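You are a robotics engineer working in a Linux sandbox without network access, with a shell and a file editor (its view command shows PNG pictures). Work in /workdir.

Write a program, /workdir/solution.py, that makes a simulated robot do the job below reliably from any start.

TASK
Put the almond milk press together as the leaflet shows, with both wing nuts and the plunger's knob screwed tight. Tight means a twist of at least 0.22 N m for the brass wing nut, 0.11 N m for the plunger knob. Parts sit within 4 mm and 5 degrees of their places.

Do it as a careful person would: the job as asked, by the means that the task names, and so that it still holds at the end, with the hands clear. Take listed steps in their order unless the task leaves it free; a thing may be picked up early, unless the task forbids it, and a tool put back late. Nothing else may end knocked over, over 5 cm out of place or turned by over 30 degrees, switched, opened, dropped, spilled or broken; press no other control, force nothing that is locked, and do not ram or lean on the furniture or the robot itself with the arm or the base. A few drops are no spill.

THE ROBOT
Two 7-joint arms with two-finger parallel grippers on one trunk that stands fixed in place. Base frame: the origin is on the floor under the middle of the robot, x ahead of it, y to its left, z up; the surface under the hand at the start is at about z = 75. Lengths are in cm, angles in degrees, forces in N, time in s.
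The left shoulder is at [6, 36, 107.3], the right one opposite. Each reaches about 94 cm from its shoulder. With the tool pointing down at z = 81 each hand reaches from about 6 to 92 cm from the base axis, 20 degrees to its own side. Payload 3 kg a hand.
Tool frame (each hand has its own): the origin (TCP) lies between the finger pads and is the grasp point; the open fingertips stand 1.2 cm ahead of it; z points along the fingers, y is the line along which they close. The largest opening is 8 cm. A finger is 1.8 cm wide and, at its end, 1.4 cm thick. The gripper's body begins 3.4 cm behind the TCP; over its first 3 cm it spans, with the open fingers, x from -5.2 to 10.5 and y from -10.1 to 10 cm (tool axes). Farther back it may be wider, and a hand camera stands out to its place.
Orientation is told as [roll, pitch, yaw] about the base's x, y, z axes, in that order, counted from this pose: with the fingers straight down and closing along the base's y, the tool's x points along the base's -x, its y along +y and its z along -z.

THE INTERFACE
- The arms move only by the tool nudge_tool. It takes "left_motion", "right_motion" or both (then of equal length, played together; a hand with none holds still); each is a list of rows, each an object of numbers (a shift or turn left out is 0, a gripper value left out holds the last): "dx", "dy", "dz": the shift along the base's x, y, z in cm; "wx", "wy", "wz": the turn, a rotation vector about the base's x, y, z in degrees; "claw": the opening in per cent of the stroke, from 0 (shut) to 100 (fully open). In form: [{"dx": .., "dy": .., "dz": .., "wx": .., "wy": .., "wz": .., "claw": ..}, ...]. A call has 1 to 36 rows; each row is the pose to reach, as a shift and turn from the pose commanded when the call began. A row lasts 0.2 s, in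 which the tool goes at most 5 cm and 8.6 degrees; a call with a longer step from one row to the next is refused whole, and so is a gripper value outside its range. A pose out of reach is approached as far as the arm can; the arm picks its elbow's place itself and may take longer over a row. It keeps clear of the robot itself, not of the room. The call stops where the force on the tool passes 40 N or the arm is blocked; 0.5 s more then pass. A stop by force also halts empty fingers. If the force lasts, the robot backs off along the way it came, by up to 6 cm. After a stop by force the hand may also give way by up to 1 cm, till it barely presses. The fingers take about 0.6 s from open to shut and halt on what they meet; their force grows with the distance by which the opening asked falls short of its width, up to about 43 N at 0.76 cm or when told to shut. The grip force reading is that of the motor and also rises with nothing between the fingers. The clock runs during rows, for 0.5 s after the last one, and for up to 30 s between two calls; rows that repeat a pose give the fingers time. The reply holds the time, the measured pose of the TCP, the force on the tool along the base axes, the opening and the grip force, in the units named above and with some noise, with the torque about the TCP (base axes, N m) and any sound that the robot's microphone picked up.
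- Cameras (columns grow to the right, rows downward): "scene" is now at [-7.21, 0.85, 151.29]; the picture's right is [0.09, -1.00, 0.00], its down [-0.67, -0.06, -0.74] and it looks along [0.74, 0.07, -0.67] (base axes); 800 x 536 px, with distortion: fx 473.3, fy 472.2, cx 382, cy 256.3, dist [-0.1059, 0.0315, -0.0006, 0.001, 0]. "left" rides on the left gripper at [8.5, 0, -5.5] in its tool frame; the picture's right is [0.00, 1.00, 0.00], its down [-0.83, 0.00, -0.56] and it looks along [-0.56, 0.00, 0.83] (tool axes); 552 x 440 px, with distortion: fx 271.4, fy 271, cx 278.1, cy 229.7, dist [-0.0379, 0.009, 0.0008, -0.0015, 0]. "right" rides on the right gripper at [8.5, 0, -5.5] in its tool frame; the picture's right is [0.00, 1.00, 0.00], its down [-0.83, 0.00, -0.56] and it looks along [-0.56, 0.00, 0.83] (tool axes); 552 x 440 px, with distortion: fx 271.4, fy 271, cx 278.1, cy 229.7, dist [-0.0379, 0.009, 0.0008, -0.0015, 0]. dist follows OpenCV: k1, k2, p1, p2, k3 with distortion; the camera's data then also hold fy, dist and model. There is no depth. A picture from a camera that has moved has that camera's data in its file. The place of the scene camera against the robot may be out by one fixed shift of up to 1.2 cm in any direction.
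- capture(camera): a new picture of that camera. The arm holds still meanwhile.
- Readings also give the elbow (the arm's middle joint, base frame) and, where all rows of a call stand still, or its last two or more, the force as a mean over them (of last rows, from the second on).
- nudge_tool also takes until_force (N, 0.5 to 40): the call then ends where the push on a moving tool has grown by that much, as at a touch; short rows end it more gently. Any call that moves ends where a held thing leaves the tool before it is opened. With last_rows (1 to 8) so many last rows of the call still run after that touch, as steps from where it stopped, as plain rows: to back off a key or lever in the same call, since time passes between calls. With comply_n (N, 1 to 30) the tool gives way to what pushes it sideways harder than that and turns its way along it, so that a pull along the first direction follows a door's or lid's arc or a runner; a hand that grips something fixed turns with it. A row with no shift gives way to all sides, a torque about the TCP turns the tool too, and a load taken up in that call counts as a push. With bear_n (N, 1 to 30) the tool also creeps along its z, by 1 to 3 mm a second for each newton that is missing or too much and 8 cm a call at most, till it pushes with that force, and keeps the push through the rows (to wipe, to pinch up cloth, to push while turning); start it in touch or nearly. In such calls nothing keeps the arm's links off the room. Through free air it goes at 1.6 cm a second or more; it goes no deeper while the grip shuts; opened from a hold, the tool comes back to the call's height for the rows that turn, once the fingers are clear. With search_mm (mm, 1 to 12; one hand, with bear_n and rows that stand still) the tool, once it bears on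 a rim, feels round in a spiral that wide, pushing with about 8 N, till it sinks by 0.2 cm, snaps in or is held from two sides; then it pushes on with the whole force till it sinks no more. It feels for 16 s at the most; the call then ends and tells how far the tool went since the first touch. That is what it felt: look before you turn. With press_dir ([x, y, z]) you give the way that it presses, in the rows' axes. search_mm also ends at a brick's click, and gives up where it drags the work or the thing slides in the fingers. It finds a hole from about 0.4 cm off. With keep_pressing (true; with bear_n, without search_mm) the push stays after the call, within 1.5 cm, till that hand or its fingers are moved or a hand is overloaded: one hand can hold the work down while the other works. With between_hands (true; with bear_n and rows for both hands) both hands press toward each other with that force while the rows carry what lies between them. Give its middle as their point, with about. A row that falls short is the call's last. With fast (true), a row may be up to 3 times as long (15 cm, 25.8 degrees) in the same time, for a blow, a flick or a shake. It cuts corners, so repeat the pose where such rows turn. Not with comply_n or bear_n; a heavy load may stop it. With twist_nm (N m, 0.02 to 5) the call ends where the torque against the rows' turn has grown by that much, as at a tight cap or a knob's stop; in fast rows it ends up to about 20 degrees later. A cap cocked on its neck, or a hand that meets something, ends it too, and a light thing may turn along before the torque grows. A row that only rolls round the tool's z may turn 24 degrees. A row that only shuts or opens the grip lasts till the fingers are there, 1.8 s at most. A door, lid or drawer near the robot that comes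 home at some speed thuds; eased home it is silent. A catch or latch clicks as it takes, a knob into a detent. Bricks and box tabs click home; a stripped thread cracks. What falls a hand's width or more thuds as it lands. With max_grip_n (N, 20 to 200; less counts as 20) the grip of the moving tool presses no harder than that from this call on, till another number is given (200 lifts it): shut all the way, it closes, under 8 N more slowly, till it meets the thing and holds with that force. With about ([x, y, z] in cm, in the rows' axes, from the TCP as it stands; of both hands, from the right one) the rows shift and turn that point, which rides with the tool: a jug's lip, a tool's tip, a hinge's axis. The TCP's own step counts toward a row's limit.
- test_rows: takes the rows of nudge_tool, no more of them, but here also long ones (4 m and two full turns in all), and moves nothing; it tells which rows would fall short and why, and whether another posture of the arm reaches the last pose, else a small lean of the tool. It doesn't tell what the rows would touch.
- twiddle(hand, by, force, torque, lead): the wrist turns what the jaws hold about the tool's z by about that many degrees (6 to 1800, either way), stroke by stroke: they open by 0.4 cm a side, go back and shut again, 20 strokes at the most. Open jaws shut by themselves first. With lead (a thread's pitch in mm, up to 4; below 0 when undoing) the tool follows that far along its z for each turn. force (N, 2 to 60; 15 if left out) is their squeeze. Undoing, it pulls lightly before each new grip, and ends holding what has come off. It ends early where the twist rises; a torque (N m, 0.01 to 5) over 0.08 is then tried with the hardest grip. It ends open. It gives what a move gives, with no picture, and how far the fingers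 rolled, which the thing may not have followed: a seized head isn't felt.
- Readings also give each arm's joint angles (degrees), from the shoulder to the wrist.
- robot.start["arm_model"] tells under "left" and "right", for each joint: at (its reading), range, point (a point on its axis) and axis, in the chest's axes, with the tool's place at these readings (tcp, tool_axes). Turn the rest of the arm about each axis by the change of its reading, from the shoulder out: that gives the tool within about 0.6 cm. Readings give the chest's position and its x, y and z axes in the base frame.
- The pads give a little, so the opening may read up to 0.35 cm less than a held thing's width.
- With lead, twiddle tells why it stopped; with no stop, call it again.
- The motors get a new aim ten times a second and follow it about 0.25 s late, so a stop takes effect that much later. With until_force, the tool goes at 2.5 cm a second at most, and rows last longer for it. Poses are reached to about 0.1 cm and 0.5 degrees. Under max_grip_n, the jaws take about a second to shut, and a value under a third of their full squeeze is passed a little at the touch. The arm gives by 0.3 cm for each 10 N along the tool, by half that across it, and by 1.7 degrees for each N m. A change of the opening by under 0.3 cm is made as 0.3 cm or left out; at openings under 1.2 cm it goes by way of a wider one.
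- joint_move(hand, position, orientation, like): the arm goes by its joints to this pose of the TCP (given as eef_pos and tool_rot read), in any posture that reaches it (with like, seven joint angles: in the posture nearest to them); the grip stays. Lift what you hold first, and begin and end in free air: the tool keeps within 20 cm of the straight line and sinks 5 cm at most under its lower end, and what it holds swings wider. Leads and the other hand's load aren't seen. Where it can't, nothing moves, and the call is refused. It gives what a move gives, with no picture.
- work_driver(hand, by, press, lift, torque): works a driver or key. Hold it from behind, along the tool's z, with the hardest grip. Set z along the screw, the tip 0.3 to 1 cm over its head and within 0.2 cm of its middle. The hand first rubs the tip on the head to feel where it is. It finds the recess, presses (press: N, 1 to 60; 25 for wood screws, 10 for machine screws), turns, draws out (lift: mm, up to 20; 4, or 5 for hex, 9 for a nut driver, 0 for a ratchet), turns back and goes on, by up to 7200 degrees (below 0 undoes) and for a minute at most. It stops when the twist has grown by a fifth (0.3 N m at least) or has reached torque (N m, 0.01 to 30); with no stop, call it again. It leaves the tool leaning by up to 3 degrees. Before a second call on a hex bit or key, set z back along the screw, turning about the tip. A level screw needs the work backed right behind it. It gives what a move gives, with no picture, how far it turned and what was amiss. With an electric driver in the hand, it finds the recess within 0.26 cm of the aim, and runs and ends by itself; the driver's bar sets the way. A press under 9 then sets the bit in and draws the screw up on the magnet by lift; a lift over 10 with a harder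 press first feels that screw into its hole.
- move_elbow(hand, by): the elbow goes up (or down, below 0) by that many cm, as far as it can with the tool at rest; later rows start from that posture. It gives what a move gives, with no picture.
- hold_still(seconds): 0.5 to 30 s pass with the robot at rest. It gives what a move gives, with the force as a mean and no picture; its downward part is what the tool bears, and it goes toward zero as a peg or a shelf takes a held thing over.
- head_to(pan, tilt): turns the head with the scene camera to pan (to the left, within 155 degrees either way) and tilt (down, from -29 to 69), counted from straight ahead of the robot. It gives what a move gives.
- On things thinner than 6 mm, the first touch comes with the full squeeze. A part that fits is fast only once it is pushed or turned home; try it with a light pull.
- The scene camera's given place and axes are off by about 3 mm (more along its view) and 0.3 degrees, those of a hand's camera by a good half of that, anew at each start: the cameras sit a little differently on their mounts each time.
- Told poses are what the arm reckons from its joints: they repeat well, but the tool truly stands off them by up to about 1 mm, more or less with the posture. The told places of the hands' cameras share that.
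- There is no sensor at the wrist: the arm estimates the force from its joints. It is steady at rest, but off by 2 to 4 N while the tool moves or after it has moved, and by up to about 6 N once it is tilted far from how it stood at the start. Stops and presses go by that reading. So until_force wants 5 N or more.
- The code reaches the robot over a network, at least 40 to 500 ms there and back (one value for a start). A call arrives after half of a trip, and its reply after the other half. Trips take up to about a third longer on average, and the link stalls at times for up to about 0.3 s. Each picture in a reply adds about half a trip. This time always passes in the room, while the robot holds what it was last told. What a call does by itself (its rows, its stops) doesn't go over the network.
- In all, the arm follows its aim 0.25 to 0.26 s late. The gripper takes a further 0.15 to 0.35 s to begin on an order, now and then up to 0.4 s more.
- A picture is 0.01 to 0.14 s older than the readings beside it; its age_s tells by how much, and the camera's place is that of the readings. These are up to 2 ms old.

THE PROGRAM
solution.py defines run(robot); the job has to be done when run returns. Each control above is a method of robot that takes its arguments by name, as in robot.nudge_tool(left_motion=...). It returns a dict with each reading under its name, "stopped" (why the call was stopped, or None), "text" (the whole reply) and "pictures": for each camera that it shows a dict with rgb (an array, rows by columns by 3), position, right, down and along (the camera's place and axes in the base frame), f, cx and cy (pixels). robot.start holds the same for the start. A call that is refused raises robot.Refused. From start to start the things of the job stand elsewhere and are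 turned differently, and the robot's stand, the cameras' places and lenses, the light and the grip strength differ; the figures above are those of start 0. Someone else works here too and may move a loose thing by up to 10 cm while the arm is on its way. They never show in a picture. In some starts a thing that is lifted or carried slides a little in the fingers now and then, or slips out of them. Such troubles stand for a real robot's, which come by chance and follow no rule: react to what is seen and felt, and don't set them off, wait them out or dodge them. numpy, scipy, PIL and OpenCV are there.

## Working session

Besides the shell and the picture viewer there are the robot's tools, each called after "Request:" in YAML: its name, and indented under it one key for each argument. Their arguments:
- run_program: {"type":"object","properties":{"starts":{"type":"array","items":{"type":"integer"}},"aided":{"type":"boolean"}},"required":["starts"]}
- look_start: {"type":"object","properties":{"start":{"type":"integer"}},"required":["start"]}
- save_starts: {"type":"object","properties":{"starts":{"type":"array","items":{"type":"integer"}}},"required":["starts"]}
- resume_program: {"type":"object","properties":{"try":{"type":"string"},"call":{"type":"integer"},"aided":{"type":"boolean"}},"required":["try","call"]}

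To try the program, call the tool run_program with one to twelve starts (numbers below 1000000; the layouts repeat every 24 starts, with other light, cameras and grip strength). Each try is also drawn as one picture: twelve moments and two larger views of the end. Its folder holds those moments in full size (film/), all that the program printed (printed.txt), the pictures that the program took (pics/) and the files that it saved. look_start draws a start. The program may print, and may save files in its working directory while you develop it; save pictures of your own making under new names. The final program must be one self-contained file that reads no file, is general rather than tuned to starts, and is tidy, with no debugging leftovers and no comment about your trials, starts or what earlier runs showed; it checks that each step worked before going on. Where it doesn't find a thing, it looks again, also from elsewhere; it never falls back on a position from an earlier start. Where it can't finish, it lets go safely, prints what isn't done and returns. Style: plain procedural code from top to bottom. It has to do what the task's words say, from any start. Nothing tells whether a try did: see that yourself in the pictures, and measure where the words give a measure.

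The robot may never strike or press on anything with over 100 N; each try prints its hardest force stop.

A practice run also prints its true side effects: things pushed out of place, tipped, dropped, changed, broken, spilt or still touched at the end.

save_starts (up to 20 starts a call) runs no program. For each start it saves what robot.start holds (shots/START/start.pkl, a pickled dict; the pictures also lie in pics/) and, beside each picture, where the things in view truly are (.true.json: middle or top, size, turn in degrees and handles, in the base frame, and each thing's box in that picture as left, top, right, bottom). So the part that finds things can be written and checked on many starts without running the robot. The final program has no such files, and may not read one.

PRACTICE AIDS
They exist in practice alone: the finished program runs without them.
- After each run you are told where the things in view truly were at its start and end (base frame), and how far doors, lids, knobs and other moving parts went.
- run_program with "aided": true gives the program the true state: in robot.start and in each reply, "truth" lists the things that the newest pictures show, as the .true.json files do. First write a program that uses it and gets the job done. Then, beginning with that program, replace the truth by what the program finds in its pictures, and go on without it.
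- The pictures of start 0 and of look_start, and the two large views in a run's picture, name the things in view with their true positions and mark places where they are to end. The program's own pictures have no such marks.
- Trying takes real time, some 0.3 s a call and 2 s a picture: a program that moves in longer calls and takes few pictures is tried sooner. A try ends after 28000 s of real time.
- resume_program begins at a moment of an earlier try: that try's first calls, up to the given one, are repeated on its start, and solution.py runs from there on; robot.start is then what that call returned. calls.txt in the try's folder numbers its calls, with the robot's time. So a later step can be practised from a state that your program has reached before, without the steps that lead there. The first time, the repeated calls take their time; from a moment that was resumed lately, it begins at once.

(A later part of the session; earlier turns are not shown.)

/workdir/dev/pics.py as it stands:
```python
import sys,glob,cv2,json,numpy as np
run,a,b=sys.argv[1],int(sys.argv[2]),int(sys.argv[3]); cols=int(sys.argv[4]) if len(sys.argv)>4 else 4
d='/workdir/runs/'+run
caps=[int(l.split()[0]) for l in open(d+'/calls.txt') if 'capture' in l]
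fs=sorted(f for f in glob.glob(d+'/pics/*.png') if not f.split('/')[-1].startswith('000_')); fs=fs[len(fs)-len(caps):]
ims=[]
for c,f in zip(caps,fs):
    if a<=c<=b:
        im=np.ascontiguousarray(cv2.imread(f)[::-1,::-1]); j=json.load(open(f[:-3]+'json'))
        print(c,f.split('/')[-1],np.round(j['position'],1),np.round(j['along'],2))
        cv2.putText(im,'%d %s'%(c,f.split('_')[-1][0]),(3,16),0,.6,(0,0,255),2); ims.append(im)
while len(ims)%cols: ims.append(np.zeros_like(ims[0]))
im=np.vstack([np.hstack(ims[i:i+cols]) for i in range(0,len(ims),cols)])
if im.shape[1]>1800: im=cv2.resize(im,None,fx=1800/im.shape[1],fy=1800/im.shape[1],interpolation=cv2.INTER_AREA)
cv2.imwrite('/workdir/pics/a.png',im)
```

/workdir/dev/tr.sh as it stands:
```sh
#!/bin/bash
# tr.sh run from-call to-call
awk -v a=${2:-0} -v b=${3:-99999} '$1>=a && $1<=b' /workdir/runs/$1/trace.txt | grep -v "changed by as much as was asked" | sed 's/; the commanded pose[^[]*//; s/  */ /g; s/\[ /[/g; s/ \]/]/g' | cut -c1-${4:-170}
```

```bash
cd /workdir; dev/tr.sh 042_start108 222 436 175 | grep -v "find " | head -120
```

```text
 224 505.7 locate_press True s0.62 press@[70.2 -4.9 84.1] t0 e[-0.24 0.07 0.06] T0 yaw 86.9
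 224 505.7 check_seated True s0.69 crossbar@[70.2 -4.9 90.8] t0 e[-0.08 0.08 -0.01] T0 off [0.02 -0.06 -0.]
 224 505.7 ===== nut 1
 224 505.7 best_pick nut 1 cost 3.3 left [52.5 4.2 76.4] slant 11 span 52 swing -11 bend 38 roll -152 goals 1
 228 514.4 locate True s0.65 nut 1@[51.8 4.2 75.8] t91 e[-0.15 0.04 -0.05] T90
 228 514.4 best_pick nut 1 cost 2.7 left [52.4 4.3 76.3] slant 7 span 50 swing -8 bend 32 roll -148 goals 1
 234 530.8 lift None [57.6 4.1 80.4]
 235 530.8 measure_load True s0.66 w3.59 nut 1@[57. 4.1 79.8] t90 e[0.04 -0.04 -0.01] T90 grip [-0.5 -0.01 0.67 0.99 0.02 -0.11]
 235 530.8 best_goal final True left [70.8 3.4 94.] slant 83 span 66 swing -80 bend 92 roll 52
 238 542.1 measure_load True s0.73 w3.59 nut 1@[70.6 2.8 96.5] t1 e[-0.14 -0.03 0.03] T0 grip [-0.52 -0.01 0.69 0.99 0.03 -0.12]
 238 542.1 locate_press True s0.33 press@[70.2 -5. 84.1] t0 e[-0.2 0. 0.06] T0 yaw 87.9
 240 550.9 feel_down of 0.80 short 0.71 F[3.4, 0.6, 4.2] stop
 240 550.9 hover -> False
 240 550.9 best_goal final True left [70.4 3.4 94.] slant 83 span 57 swing -107 bend 67 roll 40
 242 553.7 measure_load True s0.70 w3.59 nut 1@[70.5 3.1 96.7] t11 e[-0.13 -0.02 -0.03] T11 grip [-0.45 0. 0.58 1. 0. 0.05]
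 242 553.7 locate_press True s0.37 press@[70.3 -5. 84.1] t0 e[-0.06 0.03 0.06] T0 yaw 88.0
 242 553.7 hover -> False
 242 553.7 best_goal final True left [70.5 3.4 93.8] slant 93 span 57 swing -113 bend 77 roll 34
 244 561.2 measure_load True s0.70 w3.59 nut 1@[70.6 2.8 96.8] t0 e[-0.06 -0.08 -0.02] T0 grip [-0.47 0. 0.59 1. 0.01 0.05]
 244 561.2 locate_press False s0.30 press@[70.3 -5. 84.1] t0 e[-0.06 0.03 0.06] T0 yaw 88.0
 251 587.6 search -> None
 251 587.6 hover -> False
 251 587.6 best_goal final True left [70.4 3.3 93.8] slant 93 span 57 swing -113 bend 77 roll 34
 254 624.7 measure_load True s0.68 w3.59 nut 1@[70.5 2.7 100.5] t0 e[-0.14 0.02 0.04] T0 grip [-0.46 0. 0.59 1. 0.01 0.05]
 254 624.7 locate_press True s0.32 press@[70.2 -5. 84.1] t0 e[-0.19 0.05 0.06] T0 yaw 88.8
 256 633.1 feel_down of 0.80 short 0.77 F[3.9, -1.1, 5.0] stop
 256 633.1 hover -> False
 256 633.1 best_goal final True left [70.6 3.4 93.8] slant 93 span 66 swing -88 bend 97 roll 49
 256 633.1 best_goal final False left [60.3 16.4 78.9] slant 3 span 51 swing -1 bend 32 roll 19
 260 655.1 feel_down of 3.40 short 0.26 F[0.1, 0.4, 0.5] stop
 262 658.5 set_aside -> None
 262 658.5 best_pick nut 1 cost 3.0 right [60. 16.4 77.3] slant 18 span 64 swing -25 bend 32 roll 65 goals 1
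 268 675.4 locate True s0.58 nut 1@[61. 16.4 76.7] t91 e[-0.08 -0.04 -0.12] T90
 268 675.4 best_pick nut 1 cost 2.5 right [60.3 16.4 77.3] slant 13 span 64 swing -16 bend 36 roll 57 goals 1
 274 690.7 lift None [60.2 16.3 81.2]
 275 690.7 measure_load True s0.69 w3.59 nut 1@[60.9 16.3 80.6] t90 e[-0.12 -0.05 -0.1] T90 grip [-0.48 -0.01 0.73 0.97 0.01 -0.23]
 275 690.7 best_goal final True right [70. 3.3 94.] slant 77 span 66 swing -77 bend 85 roll -55
 278 698.9 measure_load True s0.65 w3.59 nut 1@[70.5 2.9 96.7] t0 e[-0.14 -0.04 -0.08] T0 grip [-0.43 -0.01 0.7 0.97 0.01 -0.23]
 278 698.9 locate_press True s0.33 press@[70.2 -5. 84.1] t0 e[-0.16 0.01 0.06] T0 yaw 88.6
 280 709.0 feel_down of 0.80 short 0.80 F[3.6, 2.8, 2.4] stop
 280 709.0 hover -> False
 280 709.0 best_goal final True right [69.9 3. 94.] slant 77 span 59 swing -104 bend 58 roll -45
 282 711.9 measure_load True s0.66 w3.59 nut 1@[70.3 2.9 96.7] t7 e[-0.07 -0. -0.04] T7 grip [-0.39 -0.02 0.61 0.99 0.02 -0.12]
 282 711.9 locate_press True s0.37 press@[70.3 -5. 84.1] t0 e[-0.12 0.01 0.06] T0 yaw 88.1
 284 720.3 feel_down of 0.80 short 0.80 F[1.4, 4.7, 1.8] stop
 284 720.3 hover -> False
 284 720.3 best_goal final True right [70.1 3.2 93.8] slant 83 span 67 swing -82 bend 89 roll -55
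 286 723.0 measure_load True s0.65 w3.59 nut 1@[70.4 2.9 96.6] t5 e[-0.06 0.02 -0.02] T5 grip [-0.39 -0.02 0.56 1. 0.04 -0.03]
 286 723.0 locate_press True s0.30 press@[70.3 -5. 84.1] t0 e[-0.1 0.03 0.06] T0 yaw 88.0
 288 731.6 feel_down of 0.80 short 0.78 F[2.8, 4.5, 3.8] stop
 288 731.6 hover -> False
 288 731.6 best_goal final True right [70. 3. 93.8] slant 88 span 59 swing -112 bend 70 roll -39
 290 734.2 measure_load True s0.60 w3.59 nut 1@[70.4 2.9 96.6] t8 e[-0.18 -0. 0.05] T8 grip [-0.31 -0.02 0.44 0.99 0.05 0.12]
 290 734.2 locate_press False s0.28 press@[70.3 -5. 84.1] t0 e[-0.1 0.03 0.06] T0 yaw 88.0
 297 760.8 search -> None
 297 760.8 hover -> False
 297 760.8 best_goal final True right [70.3 3.1 93.6] slant 97 span 68 swing -92 bend 99 roll -55
 297 760.8 best_goal final False right [61. 16.5 78.7] slant 7 span 66 swing -4 bend 42 roll -166
 301 807.4 feel_down of 3.40 short 0.56 F[-0.1, -0.5, 1.0] stop
 303 811.0 set_aside -> None
 303 811.0 best_pick nut 1 cost 5.4 left [61.4 16.8 77.4] slant 18 span 55 swing -18 bend 48 roll -147 goals 1
 311 833.8 locate True s0.62 nut 1@[60.6 16.4 76.7] t91 e[-0.16 -0.01 -0.07] T90
 311 833.8 best_pick nut 1 cost 4.9 left [61.3 16.8 77.3] slant 19 span 55 swing -18 bend 48 roll -147 goals 1
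 317 848.6 lift None [61.2 16.9 81.3]
 318 848.6 measure_load True s0.78 w3.59 nut 1@[60.6 16.5 80.7] t91 e[-0.09 -0.02 -0.04] T91 grip [-0.44 0.02 0.82 0.95 -0.02 -0.31]
 318 848.6 best_goal final True left [70. 2.6 94.1] slant 72 span 55 swing 111 bend 49 roll -42
 319 854.3 ! joints nudge_tool left [90.5 61.3 -74.1 107.6 -64.6 5.9 -49.8] [13.69, 7.1, 120.5]
 320 854.3 measure_load True s0.73 w3.59 nut 1@[70.7 2.7 96.6] t1 e[-0.11 0.01 0.04] T0 grip [-0.42 0.01 0.81 0.95 -0.01 -0.32]
 320 854.3 locate_press False s0.23 press@[70.3 -5. 84.1] t0 e[-0.09 -0.03 0.06] T0 yaw 87.6
 321 873.2 ! joints nudge_tool left [69.6 37.2 -38. 85.4 12.7 55.3 -0.7] [19.2, 15.0, 128.51]
 327 882.5 search -> None
 327 882.5 hover -> False
 327 882.5 best_goal final True left [69.9 2.6 94.] slant 71 span 55 swing 111 bend 48 roll -42
 329 914.7 ! joints nudge_tool left [91.4 58.8 -75.5 108.9 -61.7 5. -53.8] [13.29, 7.7, 121.89]
 330 914.7 measure_load True s0.68 w3.59 nut 1@[70.6 2.7 98.8] t1 e[-0.1 0.04 0.01] T1 grip [-0.44 0.01 0.83 0.95 -0.01 -0.32]
 330 914.7 locate_press True s0.36 press@[70.3 -4.9 84.1] t0 e[-0.06 0.11 0.06] T0 yaw 82.2
 331 930.4 ! joints nudge_tool left [89.5 64.1 -74.6 106.7 -61.5 3.7 -49.9] [14.2, 6.71, 119.11]
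 332 932.5 feel_down of 0.80 short 0.76 F[-1.8, -1.7, -1.0] stop
 332 932.5 hover -> False
 332 932.5 best_goal final True left [71.7 3.4 94.1] slant 71 span 67 swing -68 bend 90 roll 55
 334 940.4 short left hand : row 5 (row 5: joint 6, 7 at its end (1 is at the shoulder); short by 0.1 cm and 3.0 degrees)
 335 941.6 short left hand : row 1 (row 1: joint 6, 7 at its end (1 is at the shoulder); short by 0.1 cm and 7.0 degrees)
 335 941.6 cross_over FAILED at left [71.1 3.1 99.9] slant 55 span 56 swing -89 bend 28 roll -84 for left [71.7 3.4 97.3] slant 71 span 67 swing -68 bend 90 roll 57
 335 941.6 hover -> False
 335 941.6 best_goal final True left [71.7 3.4 94.1] slant 71 span 67 swing -68 bend 90 roll 55
 336 943.5 short left hand : row 3 (row 3: joint 6, 7 at its end (1 is at the shoulder); short by 0.1 cm and 6.0 degrees)
 336 943.5 cross_over FAILED at left [71. 3.2 99.8] slant 55 span 56 swing -89 bend 28 roll -83 for left [71.7 3.4 97.3] slant 71 span 67 swing -68 bend 90 roll 57
 336 943.5 hover -> False
 336 943.5 best_goal final True left [71.7 3.4 94.1] slant 71 span 67 swing -68 bend 90 roll 55
 336 943.5 best_goal final False left [69.3 16.7 78.9] slant 19 span 63 swing -15 bend 60 roll -146
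 337 952.6 short left hand : row 3 (row 3: joint 6, 7 at its end (1 is at the shoulder); short by 0.4 cm and 4.0 degrees)
 337 952.6 cross_over FAILED at left [70.7 3.6 99.7] slant 54 span 56 swing -88 bend 28 roll -85 for left [69.3 16.7 80.4] slant 19 span 63 swing -15 bend 61 roll -146
 337 952.6 set_aside -> None
 337 952.6 best_goal final False left [69.3 16.7 78.9] slant 19 span 63 swing -15 bend 60 roll -146
 338 954.8 short left hand : row 3 (row 3: joint 6, 7 at its end (1 is at the shoulder); short by 0.6 cm and 6.0 degrees)
 338 954.8 cross_over FAILED at left [70.5 3.8 99.7] slant 54 span 55 swing -87 bend 28 roll -86 for left [69.3 16.7 80.4] slant 19 span 63 swing -15 bend 61 roll -146
 338 954.8 set_aside -> None
 342 969.3 feel_down of 24.70 short 4.54 F[2.1, 1.0, 1.7] stop
 344 972.7 put_down -> None
 348 982.8 ! joints nudge_tool left [-84.1 37.6 107.7 124.5 -37.5 72.7 40.8] [15.58, 52.39, 133.89]
 350 984.3 search -> None
 350 984.3 best_pick nut 1 cost 16.6 right [61.8 10.8 77.2] slant 17 span 62 swing 27 bend 34 roll -79 goals 1
 350 984.3 best_pick nut 1 cost 14.2 left [61.8 10.5 77.2] slant 11 span 56 swing 15 bend 41 roll -46 goals 47
 351 1001.9 ! joints nudge_tool left [-32.7 45.2 82.9 93. -50.9 92.8 -29.] [29.91, 41.61, 128.81]
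 354 1005.7 locate True s0.63 nut 1@[61.8 11.2 76.7] t126 e[-0.08 0.04 -0.02] T126
 354 1005.7 best_pick nut 1 cost 20.2 right [61.8 11. 77.2] slant 12 span 63 swing 17 bend 37 roll -71 goals 1
 354 1005.7 best_pick nut 1 cost 13.6 left [61.9 10.6 77.2] slant 12 span 56 swing 15 bend 42 roll -45 goals 47
 361 1025.3 take -> False
 361 1025.3 best_pick nut 1 cost 24.2 right [61.8 11. 77.2] slant 12 span 63 swing 17 bend 37 roll -71 goals 1
 361 1025.3 best_pick nut 1 cost 18.2 left [61.9 10.6 77.2] slant 12 span 56 swing 15 bend 42 roll -45 goals 47
 363 1037.5 notice_changes ['nut 1']
 363 1037.5 best_pick nut 1 cost 8.1 left [61.9 9. 76.6] slant 13 span 53 swing -27 bend 27 roll -92 goals 1
 365 1041.7 locate True s0.76 nut 1@[61.9 8.5 75.7] t90 e[-0.09 -0.12 -0.13] T90
 365 1041.7 best_pick nut 1 cost 7.9 left [61.9 8.8 76.5] slant 12 span 53 swing -26 bend 26 roll -89 goals 1
 371 1054.9 lift None [62. 8.8 80.5]
 372 1054.9 measure_load True s0.78 w3.59 nut 1@[62. 8.5 79.7] t90 e[-0.15 -0.06 -0.1] T90 grip [-0.09 -0. 0.8 0.98 0.01 -0.2]
 372 1054.9 best_goal final True left [71.7 3.5 93.6] slant 78 span 68 swing -73 bend 94 roll 55
 375 1063.9 measure_load True s0.72 w3.59 nut 1@[71.3 2.8 96.7] t1 e[-0.09 -0.06 -0.03] T0 grip [-0.02 -0.01 0.76 0.98 0.02 -0.21]
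 375 1063.9 locate_press True s0.32 press@[70.3 -5. 84.1] t0 e[-0.13 -0.02 0.06] T0 yaw 88.0
 377 1086.9 feel_down of 0.80 short 0.79 F[4.2, 0.3, 3.1] stop
```

```bash
cd /workdir; python3 dev/pics.py 042_start108 226 258 4; cat src/30_arm.py src/40_robot.py
```

```text
226 263_left.png [ 61.9   4.8 101.7] [-0.71 -0.05 -0.7 ]
228 265_left.png [61.9  4.8 84. ] [-0.72 -0.04 -0.7 ]
235 273_left.png [66.6  5.  84.9] [-0.65 -0.06 -0.76]
238 276_left.png [ 72.3   7.6 106.2] [-0.25 -0.72 -0.65]
242 280_left.png [ 69.7   7.8 106.4] [ 0.15 -0.73 -0.67]
244 283_left.png [ 69.2   9.2 105.4] [ 0.19 -0.84 -0.52]
248 287_left.png [ 53.5 -11.9 121.6] [ 0.57 -0.   -0.82]
251 290_left.png [ 55.9   4.  121.5] [ 0.56  0.   -0.83]
254 294_left.png [ 69.1   9.1 109.2] [ 0.18 -0.83 -0.52]


# ---------------------------------------------------------------- the arm and the hand

DOWN = np.diag([-1.0, 1.0, -1.0, 1.0])
SIDE = dict(left=1, right=-1)
UPPER_ARM, FOREARM, WRIST_OFFSET, WRIST_TO_TCP = 32.66, 39.28, 8.8, 20.7
FULL_OPENING = 8.0


def balls(xs, ys, zs, radius):
    return np.array([(x, y, z, radius) for x in xs for y in ys for z in zs], float)


FINGER = np.vstack([balls((-0.6, 0, 0.6), (0.3, 1.1), (-0.3, 0.3, 0.9), 0.3), balls((-0.5, 0.5), (1.45,), (-1.4,), 0.5),
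                    balls((-0.3, 0.3), (1.7,), (-2.6,), 0.8)])
HAND_BODY = np.vstack([balls((-1.1, 1.1), np.linspace(-9.3, 9.3, 14), (-4.3,), 0.9),
                       balls((0,), np.linspace(-8.2, 8.2, 10), (-6.2, -9), 2.1),
                       balls((-4.8, -3.3), (-1.3, 0, 1.3), (-4.95, -6.3, -7.7), 0.5),
                       balls((9.1,), (0,), (-6.4,), 2.1), balls((4, 6), (0,), (-8.5,), 1.0),
                       balls((-2.2, 2.2), (-2.2, 2.2), (-12.5,), 1.7), balls((0,), (-7, 7), (-13,), 2.3),
                       balls((-1.3, 1.3), (-4.8,), (-12.6,), 2.2),
                       balls((0,), (0,), (-15, -19, -23, -27), 4.7)])


def hand_balls(opening):
    """The hand as balls (x, y, z, radius) in the tool's frame."""
    finger = FINGER + (0, opening / 2, 0, 0)
    return np.vstack([finger, finger * (1, -1, 1, 1), HAND_BODY])


def posture(hand, poses):
    """How the arm stands, elbow up, for each of some tool poses."""
    shoulder = np.array([6, 36 * SIDE[hand], 107.3])
    pointing = poses[:, :3, 2]
    hub = poses[:, :3, 3] - WRIST_TO_TCP * pointing

    def square_to(vectors, axes):
        return unit(vectors - axes * np.sum(vectors * axes, 1, keepdims=True))

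    def signed_angle(a, b, axes):
        return np.degrees(np.arctan2(np.sum(np.cross(a, b) * axes, 1), np.sum(a * b, 1)))

    outward = square_to(hub - shoulder + 20 * Z, pointing)
    for _ in range(8):
        wrist = hub - WRIST_OFFSET * outward
        span = np.linalg.norm(wrist - shoulder, axis=1, keepdims=True)
        ahead = (wrist - shoulder) / span
        above = square_to(Z, ahead)
        cosine = np.clip((UPPER_ARM ** 2 + span ** 2 - FOREARM ** 2) / (2 * UPPER_ARM * span), -1, 1)
        elbow = shoulder + UPPER_ARM * (cosine * ahead + np.sqrt(1 - cosine ** 2) * above)
        hinge = np.cross(above, ahead)
        forearm = unit(unit(wrist - elbow) + 0.215 * np.cross(hinge, unit(wrist - elbow)))
        # With the wrist nearly straight the elbow gives way, and the wrist keeps to the arm's plane.
        across = forearm - pointing * np.sum(forearm * pointing, 1, keepdims=True)
        straight = np.maximum(0.45 - np.linalg.norm(across, axis=1, keepdims=True), 0)
        outward = unit(outward + 2 * unit(across + 2 * straight * np.cross(pointing, hinge)))
    bend_axis = np.cross(outward, pointing)
    roll = SIDE[hand] * signed_angle(-poses[:, :3, 0], outward, pointing)
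    return dict(span=span[:, 0], wrist=wrist, forearm=forearm, inward=-SIDE[hand] * bend_axis,
                swing=signed_angle(hinge, bend_axis, forearm), bend=signed_angle(forearm, pointing, bend_axis),
                roll=(roll + 225) % 360 - 225)


def strain(hand, poses):
    """0 where the arm is at ease, 1 and more where it is out of reach or at a joint's limit."""
    arm = posture(hand, poses)
    return np.max([0 * arm["span"], (arm["span"] - 65) / 6.2, (34 - arm["span"]) / 8, (30 - arm["bend"]) / 35,
                   (arm["bend"] - 135) / 25, (np.abs(arm["swing"]) - 70) / 45, (np.abs(arm["roll"] + 45) - 110) / 40], 0)


def arm_balls(hand, poses, opening):
    """The centres of the balls of hand, wrist and forearm for each pose, and their radii."""
    arm, local = posture(hand, poses), hand_balls(opening)
    links = np.array([(0, 0, 5.8), (0, 4, 5.8), (0, 8, 5.6), (8, 8, 5), (16, 6, 5.5), (24, 0, 6.5)])
    centres = (arm["wrist"][:, None] - links[:, :1] * arm["forearm"][:, None] + links[:, 1:2] * arm["inward"][:, None])
    return np.concatenate([carried(poses, local[:, :3]), centres], 1), np.r_[local[:, 3], links[:, 2]]


def carried(poses, points):
    return points @ poses[:, :3, :3].transpose(0, 2, 1) + poses[:, None, :3, 3]


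# ---------------------------------------------------------------- driving the robot

CAMERA_MOUNT = shift(8.5, 0, -5.5) @ turn(Y, -34.24) @ turn(Z, 90)
PAD_EDGES = [((0.96, 4.15, 0.91), (0.96, 4.8, 0.91)), ((0.96, 4.883, 0.8), (0.96, 4.883, -0.35)),
             ((0.76, 4.8, -0.556), (-0.54, 4.8, -0.556)), ((-0.49, 4.15, -0.725), (-0.49, 4.65, -0.725))]
SHAPES["pads"] = dict(shape([], [edge_rows(spread(np.multiply(a, mirror), np.multiply(b, mirror), 0.07),
                                           unit(np.subtract(b, a) * mirror), X, X, True)
                                 for a, b in PAD_EDGES for mirror in ((1, 1, 1), (1, -1, 1))]),
                      middle=CAMERA_MOUNT[:3, 3], radius=0)

LIGHT_GRIP, FULL_GRIP = 20, 200

# The latest readings, and what has been measured about the cameras and the pose readings.
READING = {}
CAMERA_FIX = {}
COLOUR_CAST = {}
READING_BIAS = {}


def command(robot, name, **arguments):
    reply = getattr(robot, name)(**arguments)
    READING.update(reply)
    if "left the tool" in (reply["stopped"] or ""):
        READING.update(robot.hold_still(seconds=1.5))
    return reply


def read_pose(hand):
    axes = Rotation.from_euler("xyz", READING[hand + "_tool_rot"], degrees=True).as_matrix()
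    return pose_at(READING[hand + "_eef_pos"], axes) @ DOWN


def offset_between(a, b):
    return np.r_[b[:3, 3] - a[:3, 3], turn_between(a, b)]


def offset_by(pose, offset):
    return shift(*offset[:3]) @ turned_about(pose, turn(offset[3:]), pose[:3, 3])


def tool_pose(hand):
    """The tool's pose in the frame that the hand's camera reports in."""
    return offset_by(read_pose(hand), np.mean(READING_BIAS[hand][-6:], 0))


def opening_of(hand):
    return READING[hand + "_grip_width"]


def camera_pose(picture):
    axes = np.array([picture["right"], picture["down"], picture["along"]], float).T
    return pose_at(picture["position"], Rotation.from_matrix(axes).as_matrix())


def calibrate_hand_camera(hand, picture):
    """Finds how the camera sits on its mount from where it sees the open fingers' pads."""
    view = make_view(picture, CAMERA_MOUNT)
    pads, score = np.eye(4), 0.0
    for start in sorted(lattice(*[np.linspace(-0.6, 0.6, 7)] * 3), key=np.linalg.norm):
        found = fit("pads", pose_at(start), [view], slack=(0.3, 0.3, 0.3, 0.17, 0.17, 0.17), anchor=np.eye(4))
        pads, score = found if found[1] > score else (pads, score)
        if score > 0.8:
            break
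    CAMERA_FIX[hand] = inverse(pads) @ CAMERA_MOUNT
    COLOUR_CAST[hand] = colour_cast(picture["rgb"])


def hand_view(hand, picture, opening):
    tool = camera_pose(picture) @ inverse(CAMERA_MOUNT)
    view = dict(make_view(picture, tool @ CAMERA_FIX[hand], COLOUR_CAST[hand]), tool=tool)
    pad = itertools.product((-0.95, 0.95), (-0.05, 1.5), (-0.65, 1.25))
    stem = itertools.product((-1.1, 1.1), (0.6, 2.6), (-3.4, -2.0))
    neck = itertools.product((-1.0, 1.0), (0.8, 1.5), (-0.6,))
    for block in (np.array(list(pad)), np.array([*stem, *neck])):
        for side in (1, -1):
            corners = to_pixels(view, apply(tool, (block + (0, opening / 2, 0)) * (1, side, 1)))
            cv2.fillConvexPoly(view["free"], cv2.convexHull(corners.astype(np.int32)), 0)
    view["free"] = cv2.erode(view["free"], np.ones((3, 3), np.uint8))
    return view


def look(robot, hand):
    picture = robot.capture(camera=hand)["pictures"][hand]
    view = hand_view(hand, picture, opening_of(hand))
    READING_BIAS[hand].append(offset_between(read_pose(hand), view["tool"]))
    return view


def line_between(a, b, step=3.0, turn_step=7.0, wind=0):
    """Poses from a (left out) to b; wind adds whole turns about the tool's z."""
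    swing = aligning(a[:3, 2], b[:3, 2])
    roll = turn_between(np.eye(4), inverse(swing @ a) @ b)[2] + 360 * wind
    swing = turn_between(np.eye(4), swing)
    travel = b[:3, 3] - a[:3, 3]
    count = int(np.ceil(max(np.linalg.norm(travel) / step, np.hypot(np.linalg.norm(swing), roll) / turn_step, 1)))
    return [pose_at(a[:3, 3] + part * travel, (turn(swing, part) @ a @ turn(Z, roll * part))[:3, :3])
            for part in np.arange(1, count + 1) / count]


def row_of(offset):
    return dict(zip(("dx", "dy", "dz", "wx", "wy", "wz"), map(float, offset)))


def rows_for(start, poses, opening=None):
    rows = [row_of(offset_between(start, pose)) for pose in poses]
    if opening is not None:
        rows = [dict(row, claw=float(np.clip(100 * opening / FULL_OPENING, 0, 100))) for row in rows]
    return rows


def follow(robot, hand, poses, opening=None, **options):
    """Plays a path; gives the reason if it was stopped."""
    start = tool_pose(hand)
    for first in range(0, len(poses), 22):
        piece = poses[first:first + 22]
        stopped = command(robot, "nudge_tool", **{hand + "_motion": rows_for(start, piece, opening)}, **options)["stopped"]
        if stopped:
            return stopped
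        start = piece[-1]
    return None


def move(robot, hand, target, step=3.0, opening=None, **options):
    return follow(robot, hand, line_between(tool_pose(hand), target, step), opening, **options)


def is_near(a, b, distance, angle):
    offset = offset_between(a, b)
    return np.linalg.norm(offset[:3]) < distance and np.linalg.norm(offset[3:]) < angle


def move_exactly(robot, hand, target):
    """Moves, and makes up for what the arm fell short; tells whether it got there."""
    for _ in range(3):
        if is_near(tool_pose(hand), target, 0.035, 0.2):
            break
        if move(robot, hand, target, 2.0):
            return False
    return is_near(tool_pose(hand), target, 0.2, 1.0)


def feel_down(robot, hand, depth, step=0.3, force=6):
    """Lowers the tool by depth, or till it meets something; gives how far it fell short."""
    start = tool_pose(hand)
    nearly, there = shift(z=-max(depth - 0.7, 0)) @ start, shift(z=-depth) @ start
    follow(robot, hand, line_between(start, nearly, step) + line_between(nearly, there, min(step, 0.12)), until_force=force)
    return depth - (start[2, 3] - tool_pose(hand)[2, 3])


def rise(robot, hand, height, step=1.5):
    return move(robot, hand, shift(z=height) @ tool_pose(hand), step)


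def set_jaws(robot, hand, opening, **options):
    command(robot, "nudge_tool", **{hand + "_motion": rows_for(np.eye(4), [np.eye(4)] * 2, opening)}, **options)
    return opening_of(hand)
```

View /workdir/pics/a.png

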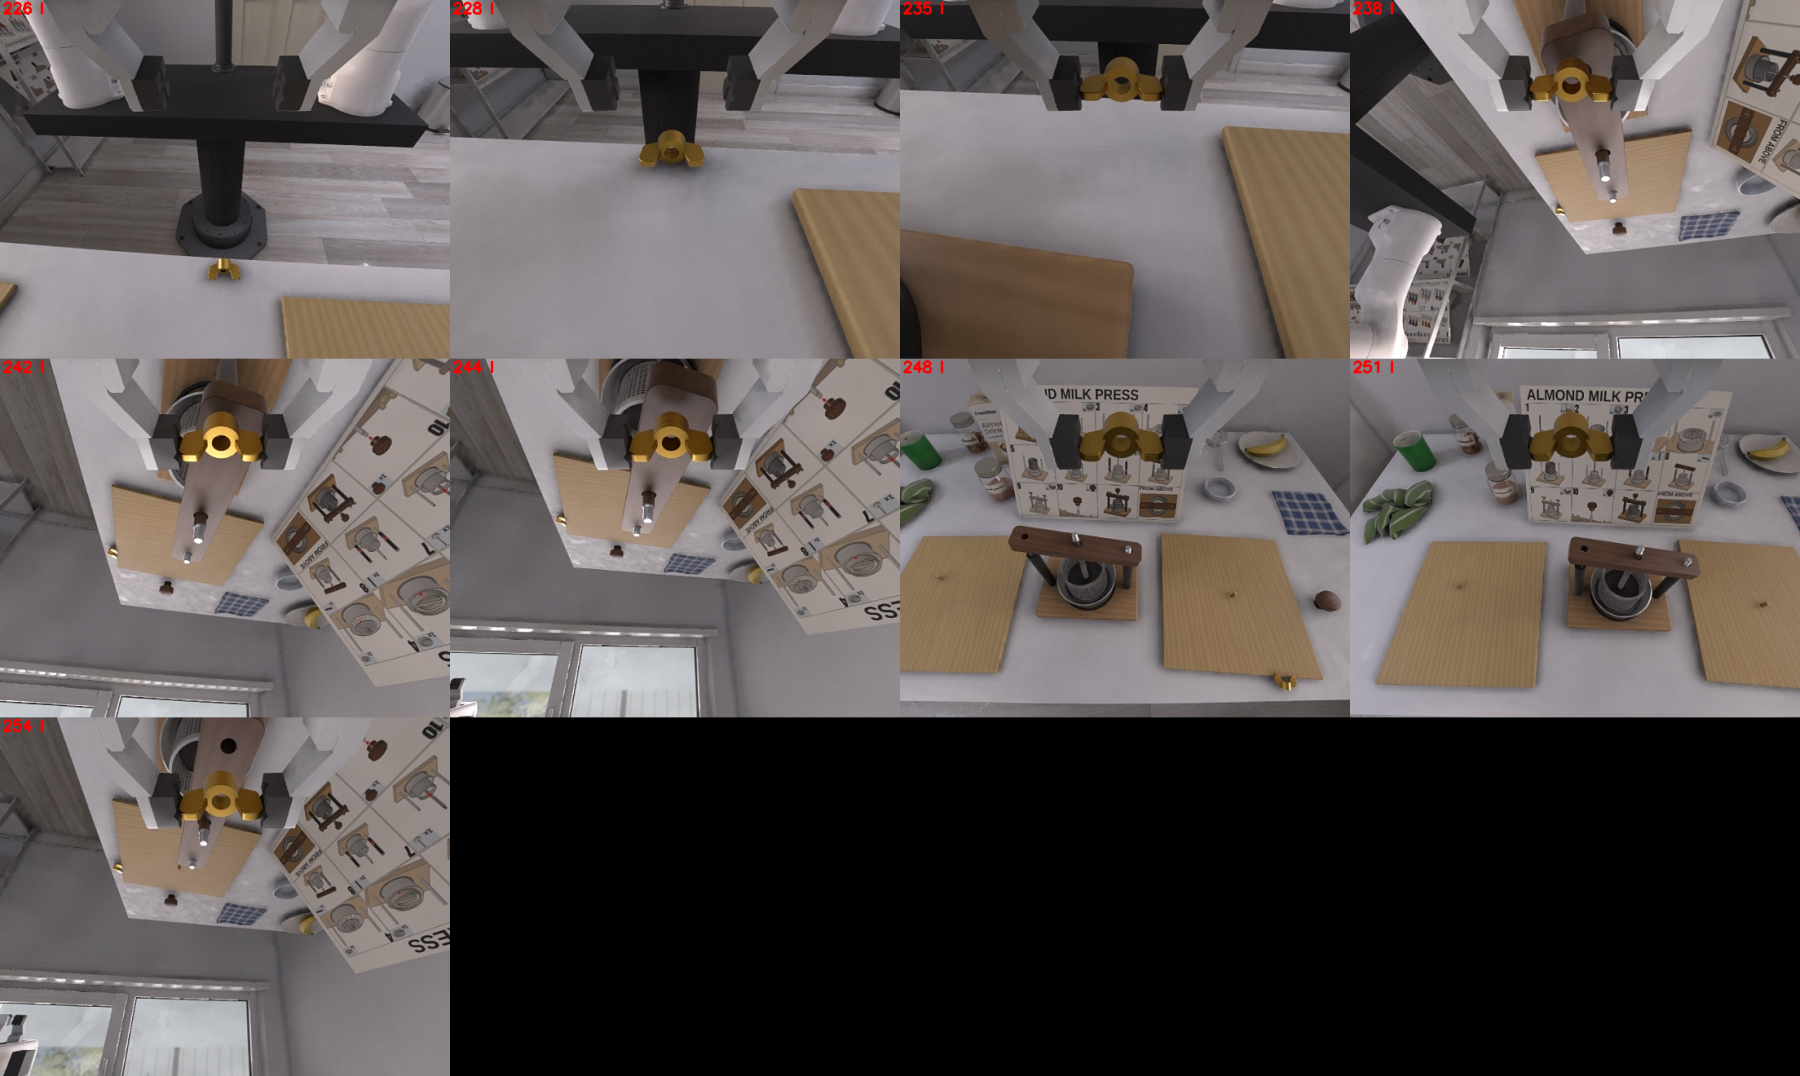

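```bash
cd /workdir; sed -n 1,200p dev/lib.py | grep -n "^def " ; sed -n 1,80p dev/trace.py; sed -n '233,240p' runs/042_start108/calls.txt | cut -c1-400; ls runs/042_start108 | head -20
```

```text
4:def told_pose(pic):
7:def sheet(ims,cols,path='/workdir/pics/a.png'):
11:def overlay(view,items,size=440,others=(),half=None,text='',flip=True,draw=True):
25:def true_pose(kind,c,yaw=0,lying=False):
28:def load_log(run):
33:def raw(e,size=None):
36:def load_run(d):
43:def truths(L):
49:def flat_pose(t): return shift(t['centre'][0],t['centre'][1],t['foot_top_z'][0])@turn(Z,t['yaw'])
50:def load_trace(run):
56:def trace_view(T,call):
64:def full(v,items=(),text=''):
73:def load_state(run,tag):
78:def clean_run(run):
86:def nominal(x,y,yaw,upto,nuts={}):
92:def ptxt(p): return '%s yaw %.1f'%(p[:3,3].round(2),heading_of(p[:3,0]))


# ================================================================ practice tracing (not part of the final program)
import pickle, time, traceback
np.set_printoptions(suppress=True, precision=2, linewidth=200)
TR = dict(calls=0, truth=[], looks=[], states=[], depth=0, out=[])
TRUE = {'press base':'press','milk bowl':'bowl','white sieve stand':'stand','sieve disc':'disc','perforated cylinder':'cylinder','plunger':'plunger','walnut crossbar':'crossbar','black spacer sleeve':'sleeve','plunger knob':'knob','brass wing nut':'nut'}
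def say(*a):
    line='%4d %6.1f %s'%(TR['calls'], READING.get('time_s',0), ' '*TR['depth'])+' '.join(str(x) for x in a)
    with open('trace.txt','a') as f: f.write(line+'\n')
def err(name):
    if name not in WORLD: return ''
    k=kind_of(name); c=apply(WORLD[name],SHAPES['base' if k=='press' else k]['middle'])
    ts=[t for t in TR['truth'] if TRUE.get(t['name'])==k]
    s='%s@%s t%.0f'%(name,c.round(1),tilt_of(WORLD[name]))
    if ts:
        t=min(ts,key=lambda t:np.linalg.norm(c-t['centre'])); s+=' e%s T%d'%((c-t['centre']).round(2),t['tilt'])
    return s
_command=command
def command(robot,name,**a):
    r=_command(robot,name,**a); TR['calls']+=1+('left the tool' in (r['stopped'] or ''))
    h=a.get('hand') or ('left' if 'left_motion' in a else 'right')
    q=np.array(r[h+'_joint angles']); w=max(abs(q[0]),abs(q[2]))>90
    if w!=TR.get(h,False) or name=='joint_move': say('  ! joints',name,h,q,r[h+'_elbow'])
    TR[h]=w
    if 'out of reach' in r['text']: say('  short',[l[:200] for l in r['text'].split('\n') if 'out of reach' in l][0].replace('out of reach, approached as far as the arm can','')[-110:])
    sounds=[l for l in r['text'].split('\n') if any(w in l for w in ('sound','heard','thud','crack','click'))]
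    if (r['stopped'] and ('until_force' not in a or 'grown' not in r['stopped'])) or sounds or 'search_mm' in a:
        say('  !',h,{k:v for k,v in a.items() if 'motion' not in k},(r['stopped'] or '')[:150],sounds,'F',r[h+'_ft_force'],'z',r[h+'_eef_pos'][2])
    return r
def look(robot,hand):
    r=robot.capture(camera=hand); TR['calls']+=1; picture=r['pictures'][hand]
    view=hand_view(hand,picture,opening_of(hand)); READING_BIAS[hand].append(offset_between(read_pose(hand),view['tool']))
    TR['truth']=r.get('truth') or []
    TR['looks'].append(dict(call=TR['calls'],hand=hand,pic={k:v for k,v in picture.items() if k!='rgb'},opening=opening_of(hand),truth=TR['truth'],world=dict(WORLD),built=dict(BUILT),load=dict(LOAD),tag=traceback.extract_stack(limit=2)[0].name))
    return view
def traced(name,show):
    f=globals()[name]
    def g(*a,**k):
        TR['depth']+=1
        try: r=f(*a,**k)
        finally: TR['depth']-=1
        s=show(r,*a,**k)
        if s is not None: say(name,s)
        return r
    globals()[name]=g
def tool_text(h,T): 
    p=posture(h,T[None]); return '%s %s slant %.0f span %.0f swing %.0f bend %.0f roll %.0f'%(h,T[:3,3].round(1),180-tilt_of(T),p['span'][0],p['swing'][0],p['bend'][0],p['roll'][0])
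def keep(r,*a,**k): TR['score']=r[1]
_best_of=best_of
def best_of(results):
    r=_best_of(results); TR['score']=r[1]; return r
traced('fit_among',keep); traced('fit_at_rest',keep)
sc=lambda: 's%.2f'%TR.get('score',0)
traced('find',lambda r,n,v,area,fallen=False: '%s s%.2f %s t%s'%(n,r[1],middle_of(n,r[0]).round(1),round(tilt_of(r[0]))) if r[0] is not None else n+' none')
traced('locate',lambda r,n,v: '%s %s %s'%(r,sc(),err(n)))
traced('locate_press',lambda r,v: '%s %s %s yaw %.1f'%(r,sc(),err('press'),heading_of(WORLD['press'][:3,0])))
traced('measure_load',lambda r,v: '%s %s w%.2f %s grip %s'%(r,sc(),opening_of(LOAD['hand']),err(LOAD['name']),np.r_[apply(LOAD['grip'],SHAPES[kind_of(LOAD['name'])]['middle']),LOAD['grip'][:3,2]].round(2)))
traced('measure_rod',lambda r,v: LOAD['rod'].round(2))
traced('notice_changes',lambda r,*a: r or None)
traced('best_pick',lambda r,n,g,near: '%s cost %.1f %s goals %d'%(n,r[0],tool_text(r[1],r[2]) if r[1] else '-',len(r[3])))
traced('best_goal',lambda r,g: 'final %s %s'%(r[0]['final'],tool_text(LOAD['hand'],r[1])) if r[0] else 'none')
traced('route',lambda r,h,*a: 'spare %.1f'%r[0] if r[0]<0 else None)
traced('cross_over',lambda r,robot,h,goal,*a: 'FAILED at %s for %s'%(tool_text(h,tool_pose(h)),tool_text(h,goal)) if r is None else None)
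traced('move_exactly',lambda r,robot,h,T: None if r else 'FAILED %s'%offset_between(tool_pose(h),T))
traced('feel_down',lambda r,robot,h,d,*a: 'of %.2f short %.2f F%s %s'%(d,r,READING[h+'_ft_force'],'stop' if READING['stopped'] else '') if READING['stopped'] or d>5 else None)
traced('check_seated',lambda r,robot,h,n,seat: '%s %s %s off %s'%(r,sc(),err(n),(inverse(WORLD['press']@seat)@WORLD[n])[:3,3].round(2)))
traced('measure_on_press',lambda r,robot,h,n,seat: '%s %s %s z %.2f'%(r,sc(),err(n),WORLD[n][2,3]))
traced('set_jaws',lambda r,robot,h,o,**k: '%.1f w %.2f z %.2f Fz %.1f Mz %.2f'%(o,r,tool_pose(h)[2,3],READING[h+'_ft_force'][2],twist_of(h)) if tool_pose(h)[2,3]>95 and 'knob' not in BUILT else None)
traced('roll',lambda r,robot,h,angle,*a,**k: '%.0f %s Mz %.2f g %.1f w %.2f Fz %.1f z %.2f'%(angle,'STOP' if r else '',twist_of(h),READING[h+'_gripper_force'],opening_of(h),READING[h+'_ft_force'][2],tool_pose(h)[2,3]) if angle<0 and (angle!=-14 or r or wings_resist(h)) else None)
traced('lift',lambda r,robot,h: '%s %s'%(r,tool_pose(h)[:3,3].round(1)) if LOAD and kind_of(LOAD['name']) in SCREWED else None)
for n in ('take','hover','line_up','insert','set_aside','put_down','level_nut','search','pull_nut_tight','screw_on','make_room','unwind'):
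    traced(n,lambda r,*a,n=n: ('-> %s'%(r if n!='take' else r is not None)) if n not in('take','hover','line_up') or not r else None)
_build_in=build_in
def dump(): pickle.dump(dict(looks=TR['looks'],states=TR['states'],fix=CAMERA_FIX,cast=COLOUR_CAST),open('trace.pkl','wb'))
def checkpoint(tag): TR['states'].append(dict(tag=tag,call=TR['calls'],world=dict(WORLD),built=dict(BUILT),bias={h:list(READING_BIAS[h][-6:]) for h in HANDS})); dump()
def build_in(robot,name):
    say('=====',name); checkpoint(name); _build_in(robot,name)
_screw_on=screw_on
def screw_on(robot,name,seat):
233 527.5 s nudge_tool
234 530.8 s nudge_tool
235 531.3 s capture
236 537.4 s nudge_tool
237 542.1 s nudge_tool
238 542.8 s capture
239 548.9 s nudge_tool
240 550.9 s nudge_tool
calls.txt
film
film.png
pics
printed.txt
solution.py
trace.pkl
trace.txt
```

```bash
cd /workdir; sed -n 50,92p dev/lib.py; cat > dev/t18.py <<'E'
from lib import *
import pickle
T=pickle.load(open('/workdir/runs/042_start108/trace.pkl','rb'))
for l in T['looks']:
    if 215<=l['call']<=460:
        cb=[t for t in l['truth'] if t['name']=='walnut crossbar']; b=[t for t in l['truth'] if t['name']=='press base']
        print(l['call'],l['hand'],l['tag'],[(np.round(t['centre'],2).tolist(),t['tilt']) for t in cb+b])
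E
cd dev; python3 t18.py
```

```text
def load_trace(run):
    d='/workdir/runs/'+run; T=pickle.load(open(d+'/trace.pkl','rb')); CAMERA_FIX.update(T['fix']); COLOUR_CAST.update(T['cast'])
    fs=sorted(f for f in glob.glob(d+'/pics/*.png') if not f.split('/')[-1].startswith('000_'))
    fs=fs[len(fs)-len(T['looks']):]
    T['files']=fs; T['dir']=d
    return T
def trace_view(T,call):
    i=[l['call'] for l in T['looks']].index(call); l=T['looks'][i]
    pic=dict(l['pic'],rgb=cv2.imread(T['files'][i])[...,::-1].copy())
    WORLD.clear(); WORLD.update(l['world']); BUILT.clear(); BUILT.update(l['built']); LOAD.clear(); LOAD.update(l['load'])
    SHAPES['press']=SHAPES['base']
    for n,p in BUILT.items(): SHAPES['press']=joined(SHAPES['press'],SHAPES[kind_of(n)],p)
    v=hand_view(l['hand'],pic,l['opening']); v['truth']=l['truth']; v['tag']=l['tag']; v['hand']=l['hand']; v['opening']=l['opening']
    return v
def full(v,items=(),text=''):
    im=np.ascontiguousarray(v['rgb'][...,::-1])
    for k,p in items:
        e=seen_edges(k,p,v)
        if not len(e): continue
        for u,q in zip(to_pixels(v,apply(p,e[:,:3])),edge_support(v,p,e)):
            cv2.circle(im,(int(u[0]*16),int(u[1]*16)),12,(0,255,0) if q>.5 else (0,0,255),-1,cv2.LINE_AA,4)
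    if (v['pose'][:3,1]@Z)>0.3 or abs(v['tool'][2,2])>.7: im=np.ascontiguousarray(im[::-1,::-1])
    cv2.putText(im,text,(3,14),0,0.5,(255,0,0),1,cv2.LINE_AA); return im
def load_state(run,tag):
    T=load_trace(run); s=[s for s in T['states'] if s['tag']==tag][0]
    WORLD.clear(); WORLD.update(s['world']); SHAPES['press']=SHAPES['base']; BUILT.clear(); BUILT.update(s['built'])
    for n,p in s['built'].items(): SHAPES['press']=joined(SHAPES['press'],SHAPES[kind_of(n)],p)
    return T
def clean_run(run):
    d='/workdir/runs/'+run
    def pic(f): return dict(json.load(open(f[:-3]+'json')),rgb=cv2.imread(f)[...,::-1].copy())
    for h in HANDS: calibrate_hand_camera(h,pic(f'{d}/pics/000_{h}.png'))
    caps=[int(l.split()[0]) for l in open(d+'/calls.txt') if 'capture' in l]
    fs=sorted(f for f in glob.glob(d+'/pics/*.png') if not f.split('/')[-1].startswith('000_')); fs=dict(zip(caps,fs[len(fs)-len(caps):]))
    def view(c,opening=5.0): return hand_view(fs[c].split('_')[-1][:-4],pic(fs[c]),opening)
    return caps,view
def nominal(x,y,yaw,upto,nuts={}):
    WORLD.clear(); BUILT.clear(); LOAD.clear(); WORLD['press']=shift(x,y,75)@turn(Z,yaw); SHAPES['press']=SHAPES['base']
    for n in PARTS[:PARTS.index(upto)+1]:
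        k=kind_of(n); px={'sleeve 1':POST_X,'sleeve 2':-POST_X}.get(n,0); h=0
        if k=='nut': px,h=nuts[n]
        BUILT[n]=shift(px,0,SEAT_HEIGHT[k]-SCREWED.get(k,0))@turn(Z,h); SHAPES['press']=joined(SHAPES['press'],SHAPES[k],BUILT[n])
def ptxt(p): return '%s yaw %.1f'%(p[:3,3].round(2),heading_of(p[:3,0]))
224 left check_seated [([70.3, -5.0, 90.8], 0), ([70.4, -5.0, 84.0], 0)]
226 left get_ready [([70.3, -5.0, 90.8], 0), ([70.4, -5.0, 84.0], 0)]
228 left get_ready [([70.3, -5.0, 90.8], 0), ([70.4, -5.0, 84.0], 0)]
235 left take [([70.3, -5.0, 90.8], 0), ([70.4, -5.0, 84.0], 0)]
238 left hover [([70.6, -5.1, 92.4], 11), ([70.4, -5.0, 84.0], 0)]
242 left hover [([70.6, -5.1, 92.4], 10), ([70.4, -5.0, 84.0], 0)]
244 left hover [([70.6, -5.1, 92.4], 10), ([70.4, -5.0, 84.0], 0)]
248 left look_from_above [([70.6, -5.1, 92.4], 10), ([70.4, -5.0, 84.0], 0)]
251 left look_from_above [([70.6, -5.1, 92.4], 10), ([70.4, -5.0, 84.0], 0)]
254 left hover [([70.6, -5.1, 92.4], 10), ([70.4, -5.0, 84.0], 0)]
266 right get_ready [([70.6, -5.1, 92.5], 10), ([70.4, -5.0, 84.0], 0)]
268 right get_ready [([70.6, -5.1, 92.5], 10), ([70.4, -5.0, 84.0], 0)]
275 right take [([70.6, -5.1, 92.5], 10), ([70.4, -5.0, 84.0], 0)]
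278 right hover [([70.6, -5.1, 92.5], 10), ([70.4, -5.0, 84.0], 0)]
282 right hover [([70.6, -5.1, 92.5], 10), ([70.4, -5.0, 84.0], 0)]
286 right hover [([70.6, -5.1, 92.5], 10), ([70.4, -5.0, 84.0], 0)]
290 right hover [([70.6, -5.1, 92.5], 10), ([70.4, -5.0, 84.0], 0)]
294 right look_from_above [([70.6, -5.1, 92.5], 10), ([70.4, -5.0, 84.0], 0)]
297 right look_from_above [([70.6, -5.1, 92.5], 10), ([70.4, -5.0, 84.0], 0)]
309 left get_ready [([70.6, -5.1, 92.5], 10), ([70.4, -5.0, 84.0], 0)]
311 left get_ready [([70.6, -5.1, 92.5], 10), ([70.4, -5.0, 84.0], 0)]
318 left take [([70.6, -5.1, 92.5], 10), ([70.4, -5.0, 84.0], 0)]
320 left hover [([70.6, -5.1, 92.5], 10), ([70.4, -5.0, 84.0], 0)]
324 left look_from_above [([70.6, -5.1, 92.5], 10), ([70.4, -5.0, 84.0], 0)]
327 left look_from_above [([70.6, -5.1, 92.5], 10), ([70.4, -5.0, 84.0], 0)]
330 left hover [([70.6, -5.1, 92.5], 10), ([70.4, -5.0, 84.0], 0)]
347 left look_from_above [([70.6, -5.1, 92.5], 10), ([70.4, -5.0, 84.0], 0)]
350 left look_from_above [([70.6, -5.1, 92.5], 10), ([70.4, -5.0, 84.0], 0)]
352 left get_ready [([70.6, -5.1, 92.5], 10), ([70.4, -5.0, 84.0], 0)]
354 left get_ready [([70.6, -5.1, 92.5], 10), ([70.4, -5.0, 84.0], 0)]
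363 left get_ready [([70.6, -5.1, 92.5], 10), ([70.4, -5.0, 84.0], 0)]
365 left get_ready [([70.6, -5.1, 92.5], 10), ([70.4, -5.0, 84.0], 0)]
372 left take [([70.6, -5.1, 92.5], 10), ([70.4, -5.0, 84.0], 0)]
375 left hover [([70.6, -5.1, 92.5], 10), ([70.4, -5.0, 84.0], 0)]
379 left hover [([70.6, -5.1, 92.6], 9), ([70.4, -5.0, 84.0], 0)]
383 left hover [([70.6, -5.1, 92.6], 9), ([70.4, -5.0, 84.0], 0)]
386 left look_from_above [([70.6, -5.1, 92.6], 9), ([70.4, -5.0, 84.0], 0)]
389 left look_from_above [([70.6, -5.1, 92.6], 9), ([70.4, -5.0, 84.0], 0)]
392 left hover [([70.6, -5.1, 92.6], 9), ([70.4, -5.0, 84.0], 0)]
395 left line_up [([70.4, -5.0, 90.8], 0), ([70.4, -5.0, 84.0], 0)]
399 left line_up [([70.4, -5.0, 90.8], 0), ([70.4, -5.0, 84.0], 0)]
406 left check_seated [([70.4, -5.0, 90.8], 0), ([70.4, -5.0, 84.0], 0)]
410 left measure_on_press [([70.4, -5.0, 90.8], 0), ([70.4, -5.0, 84.0], 0)]
```

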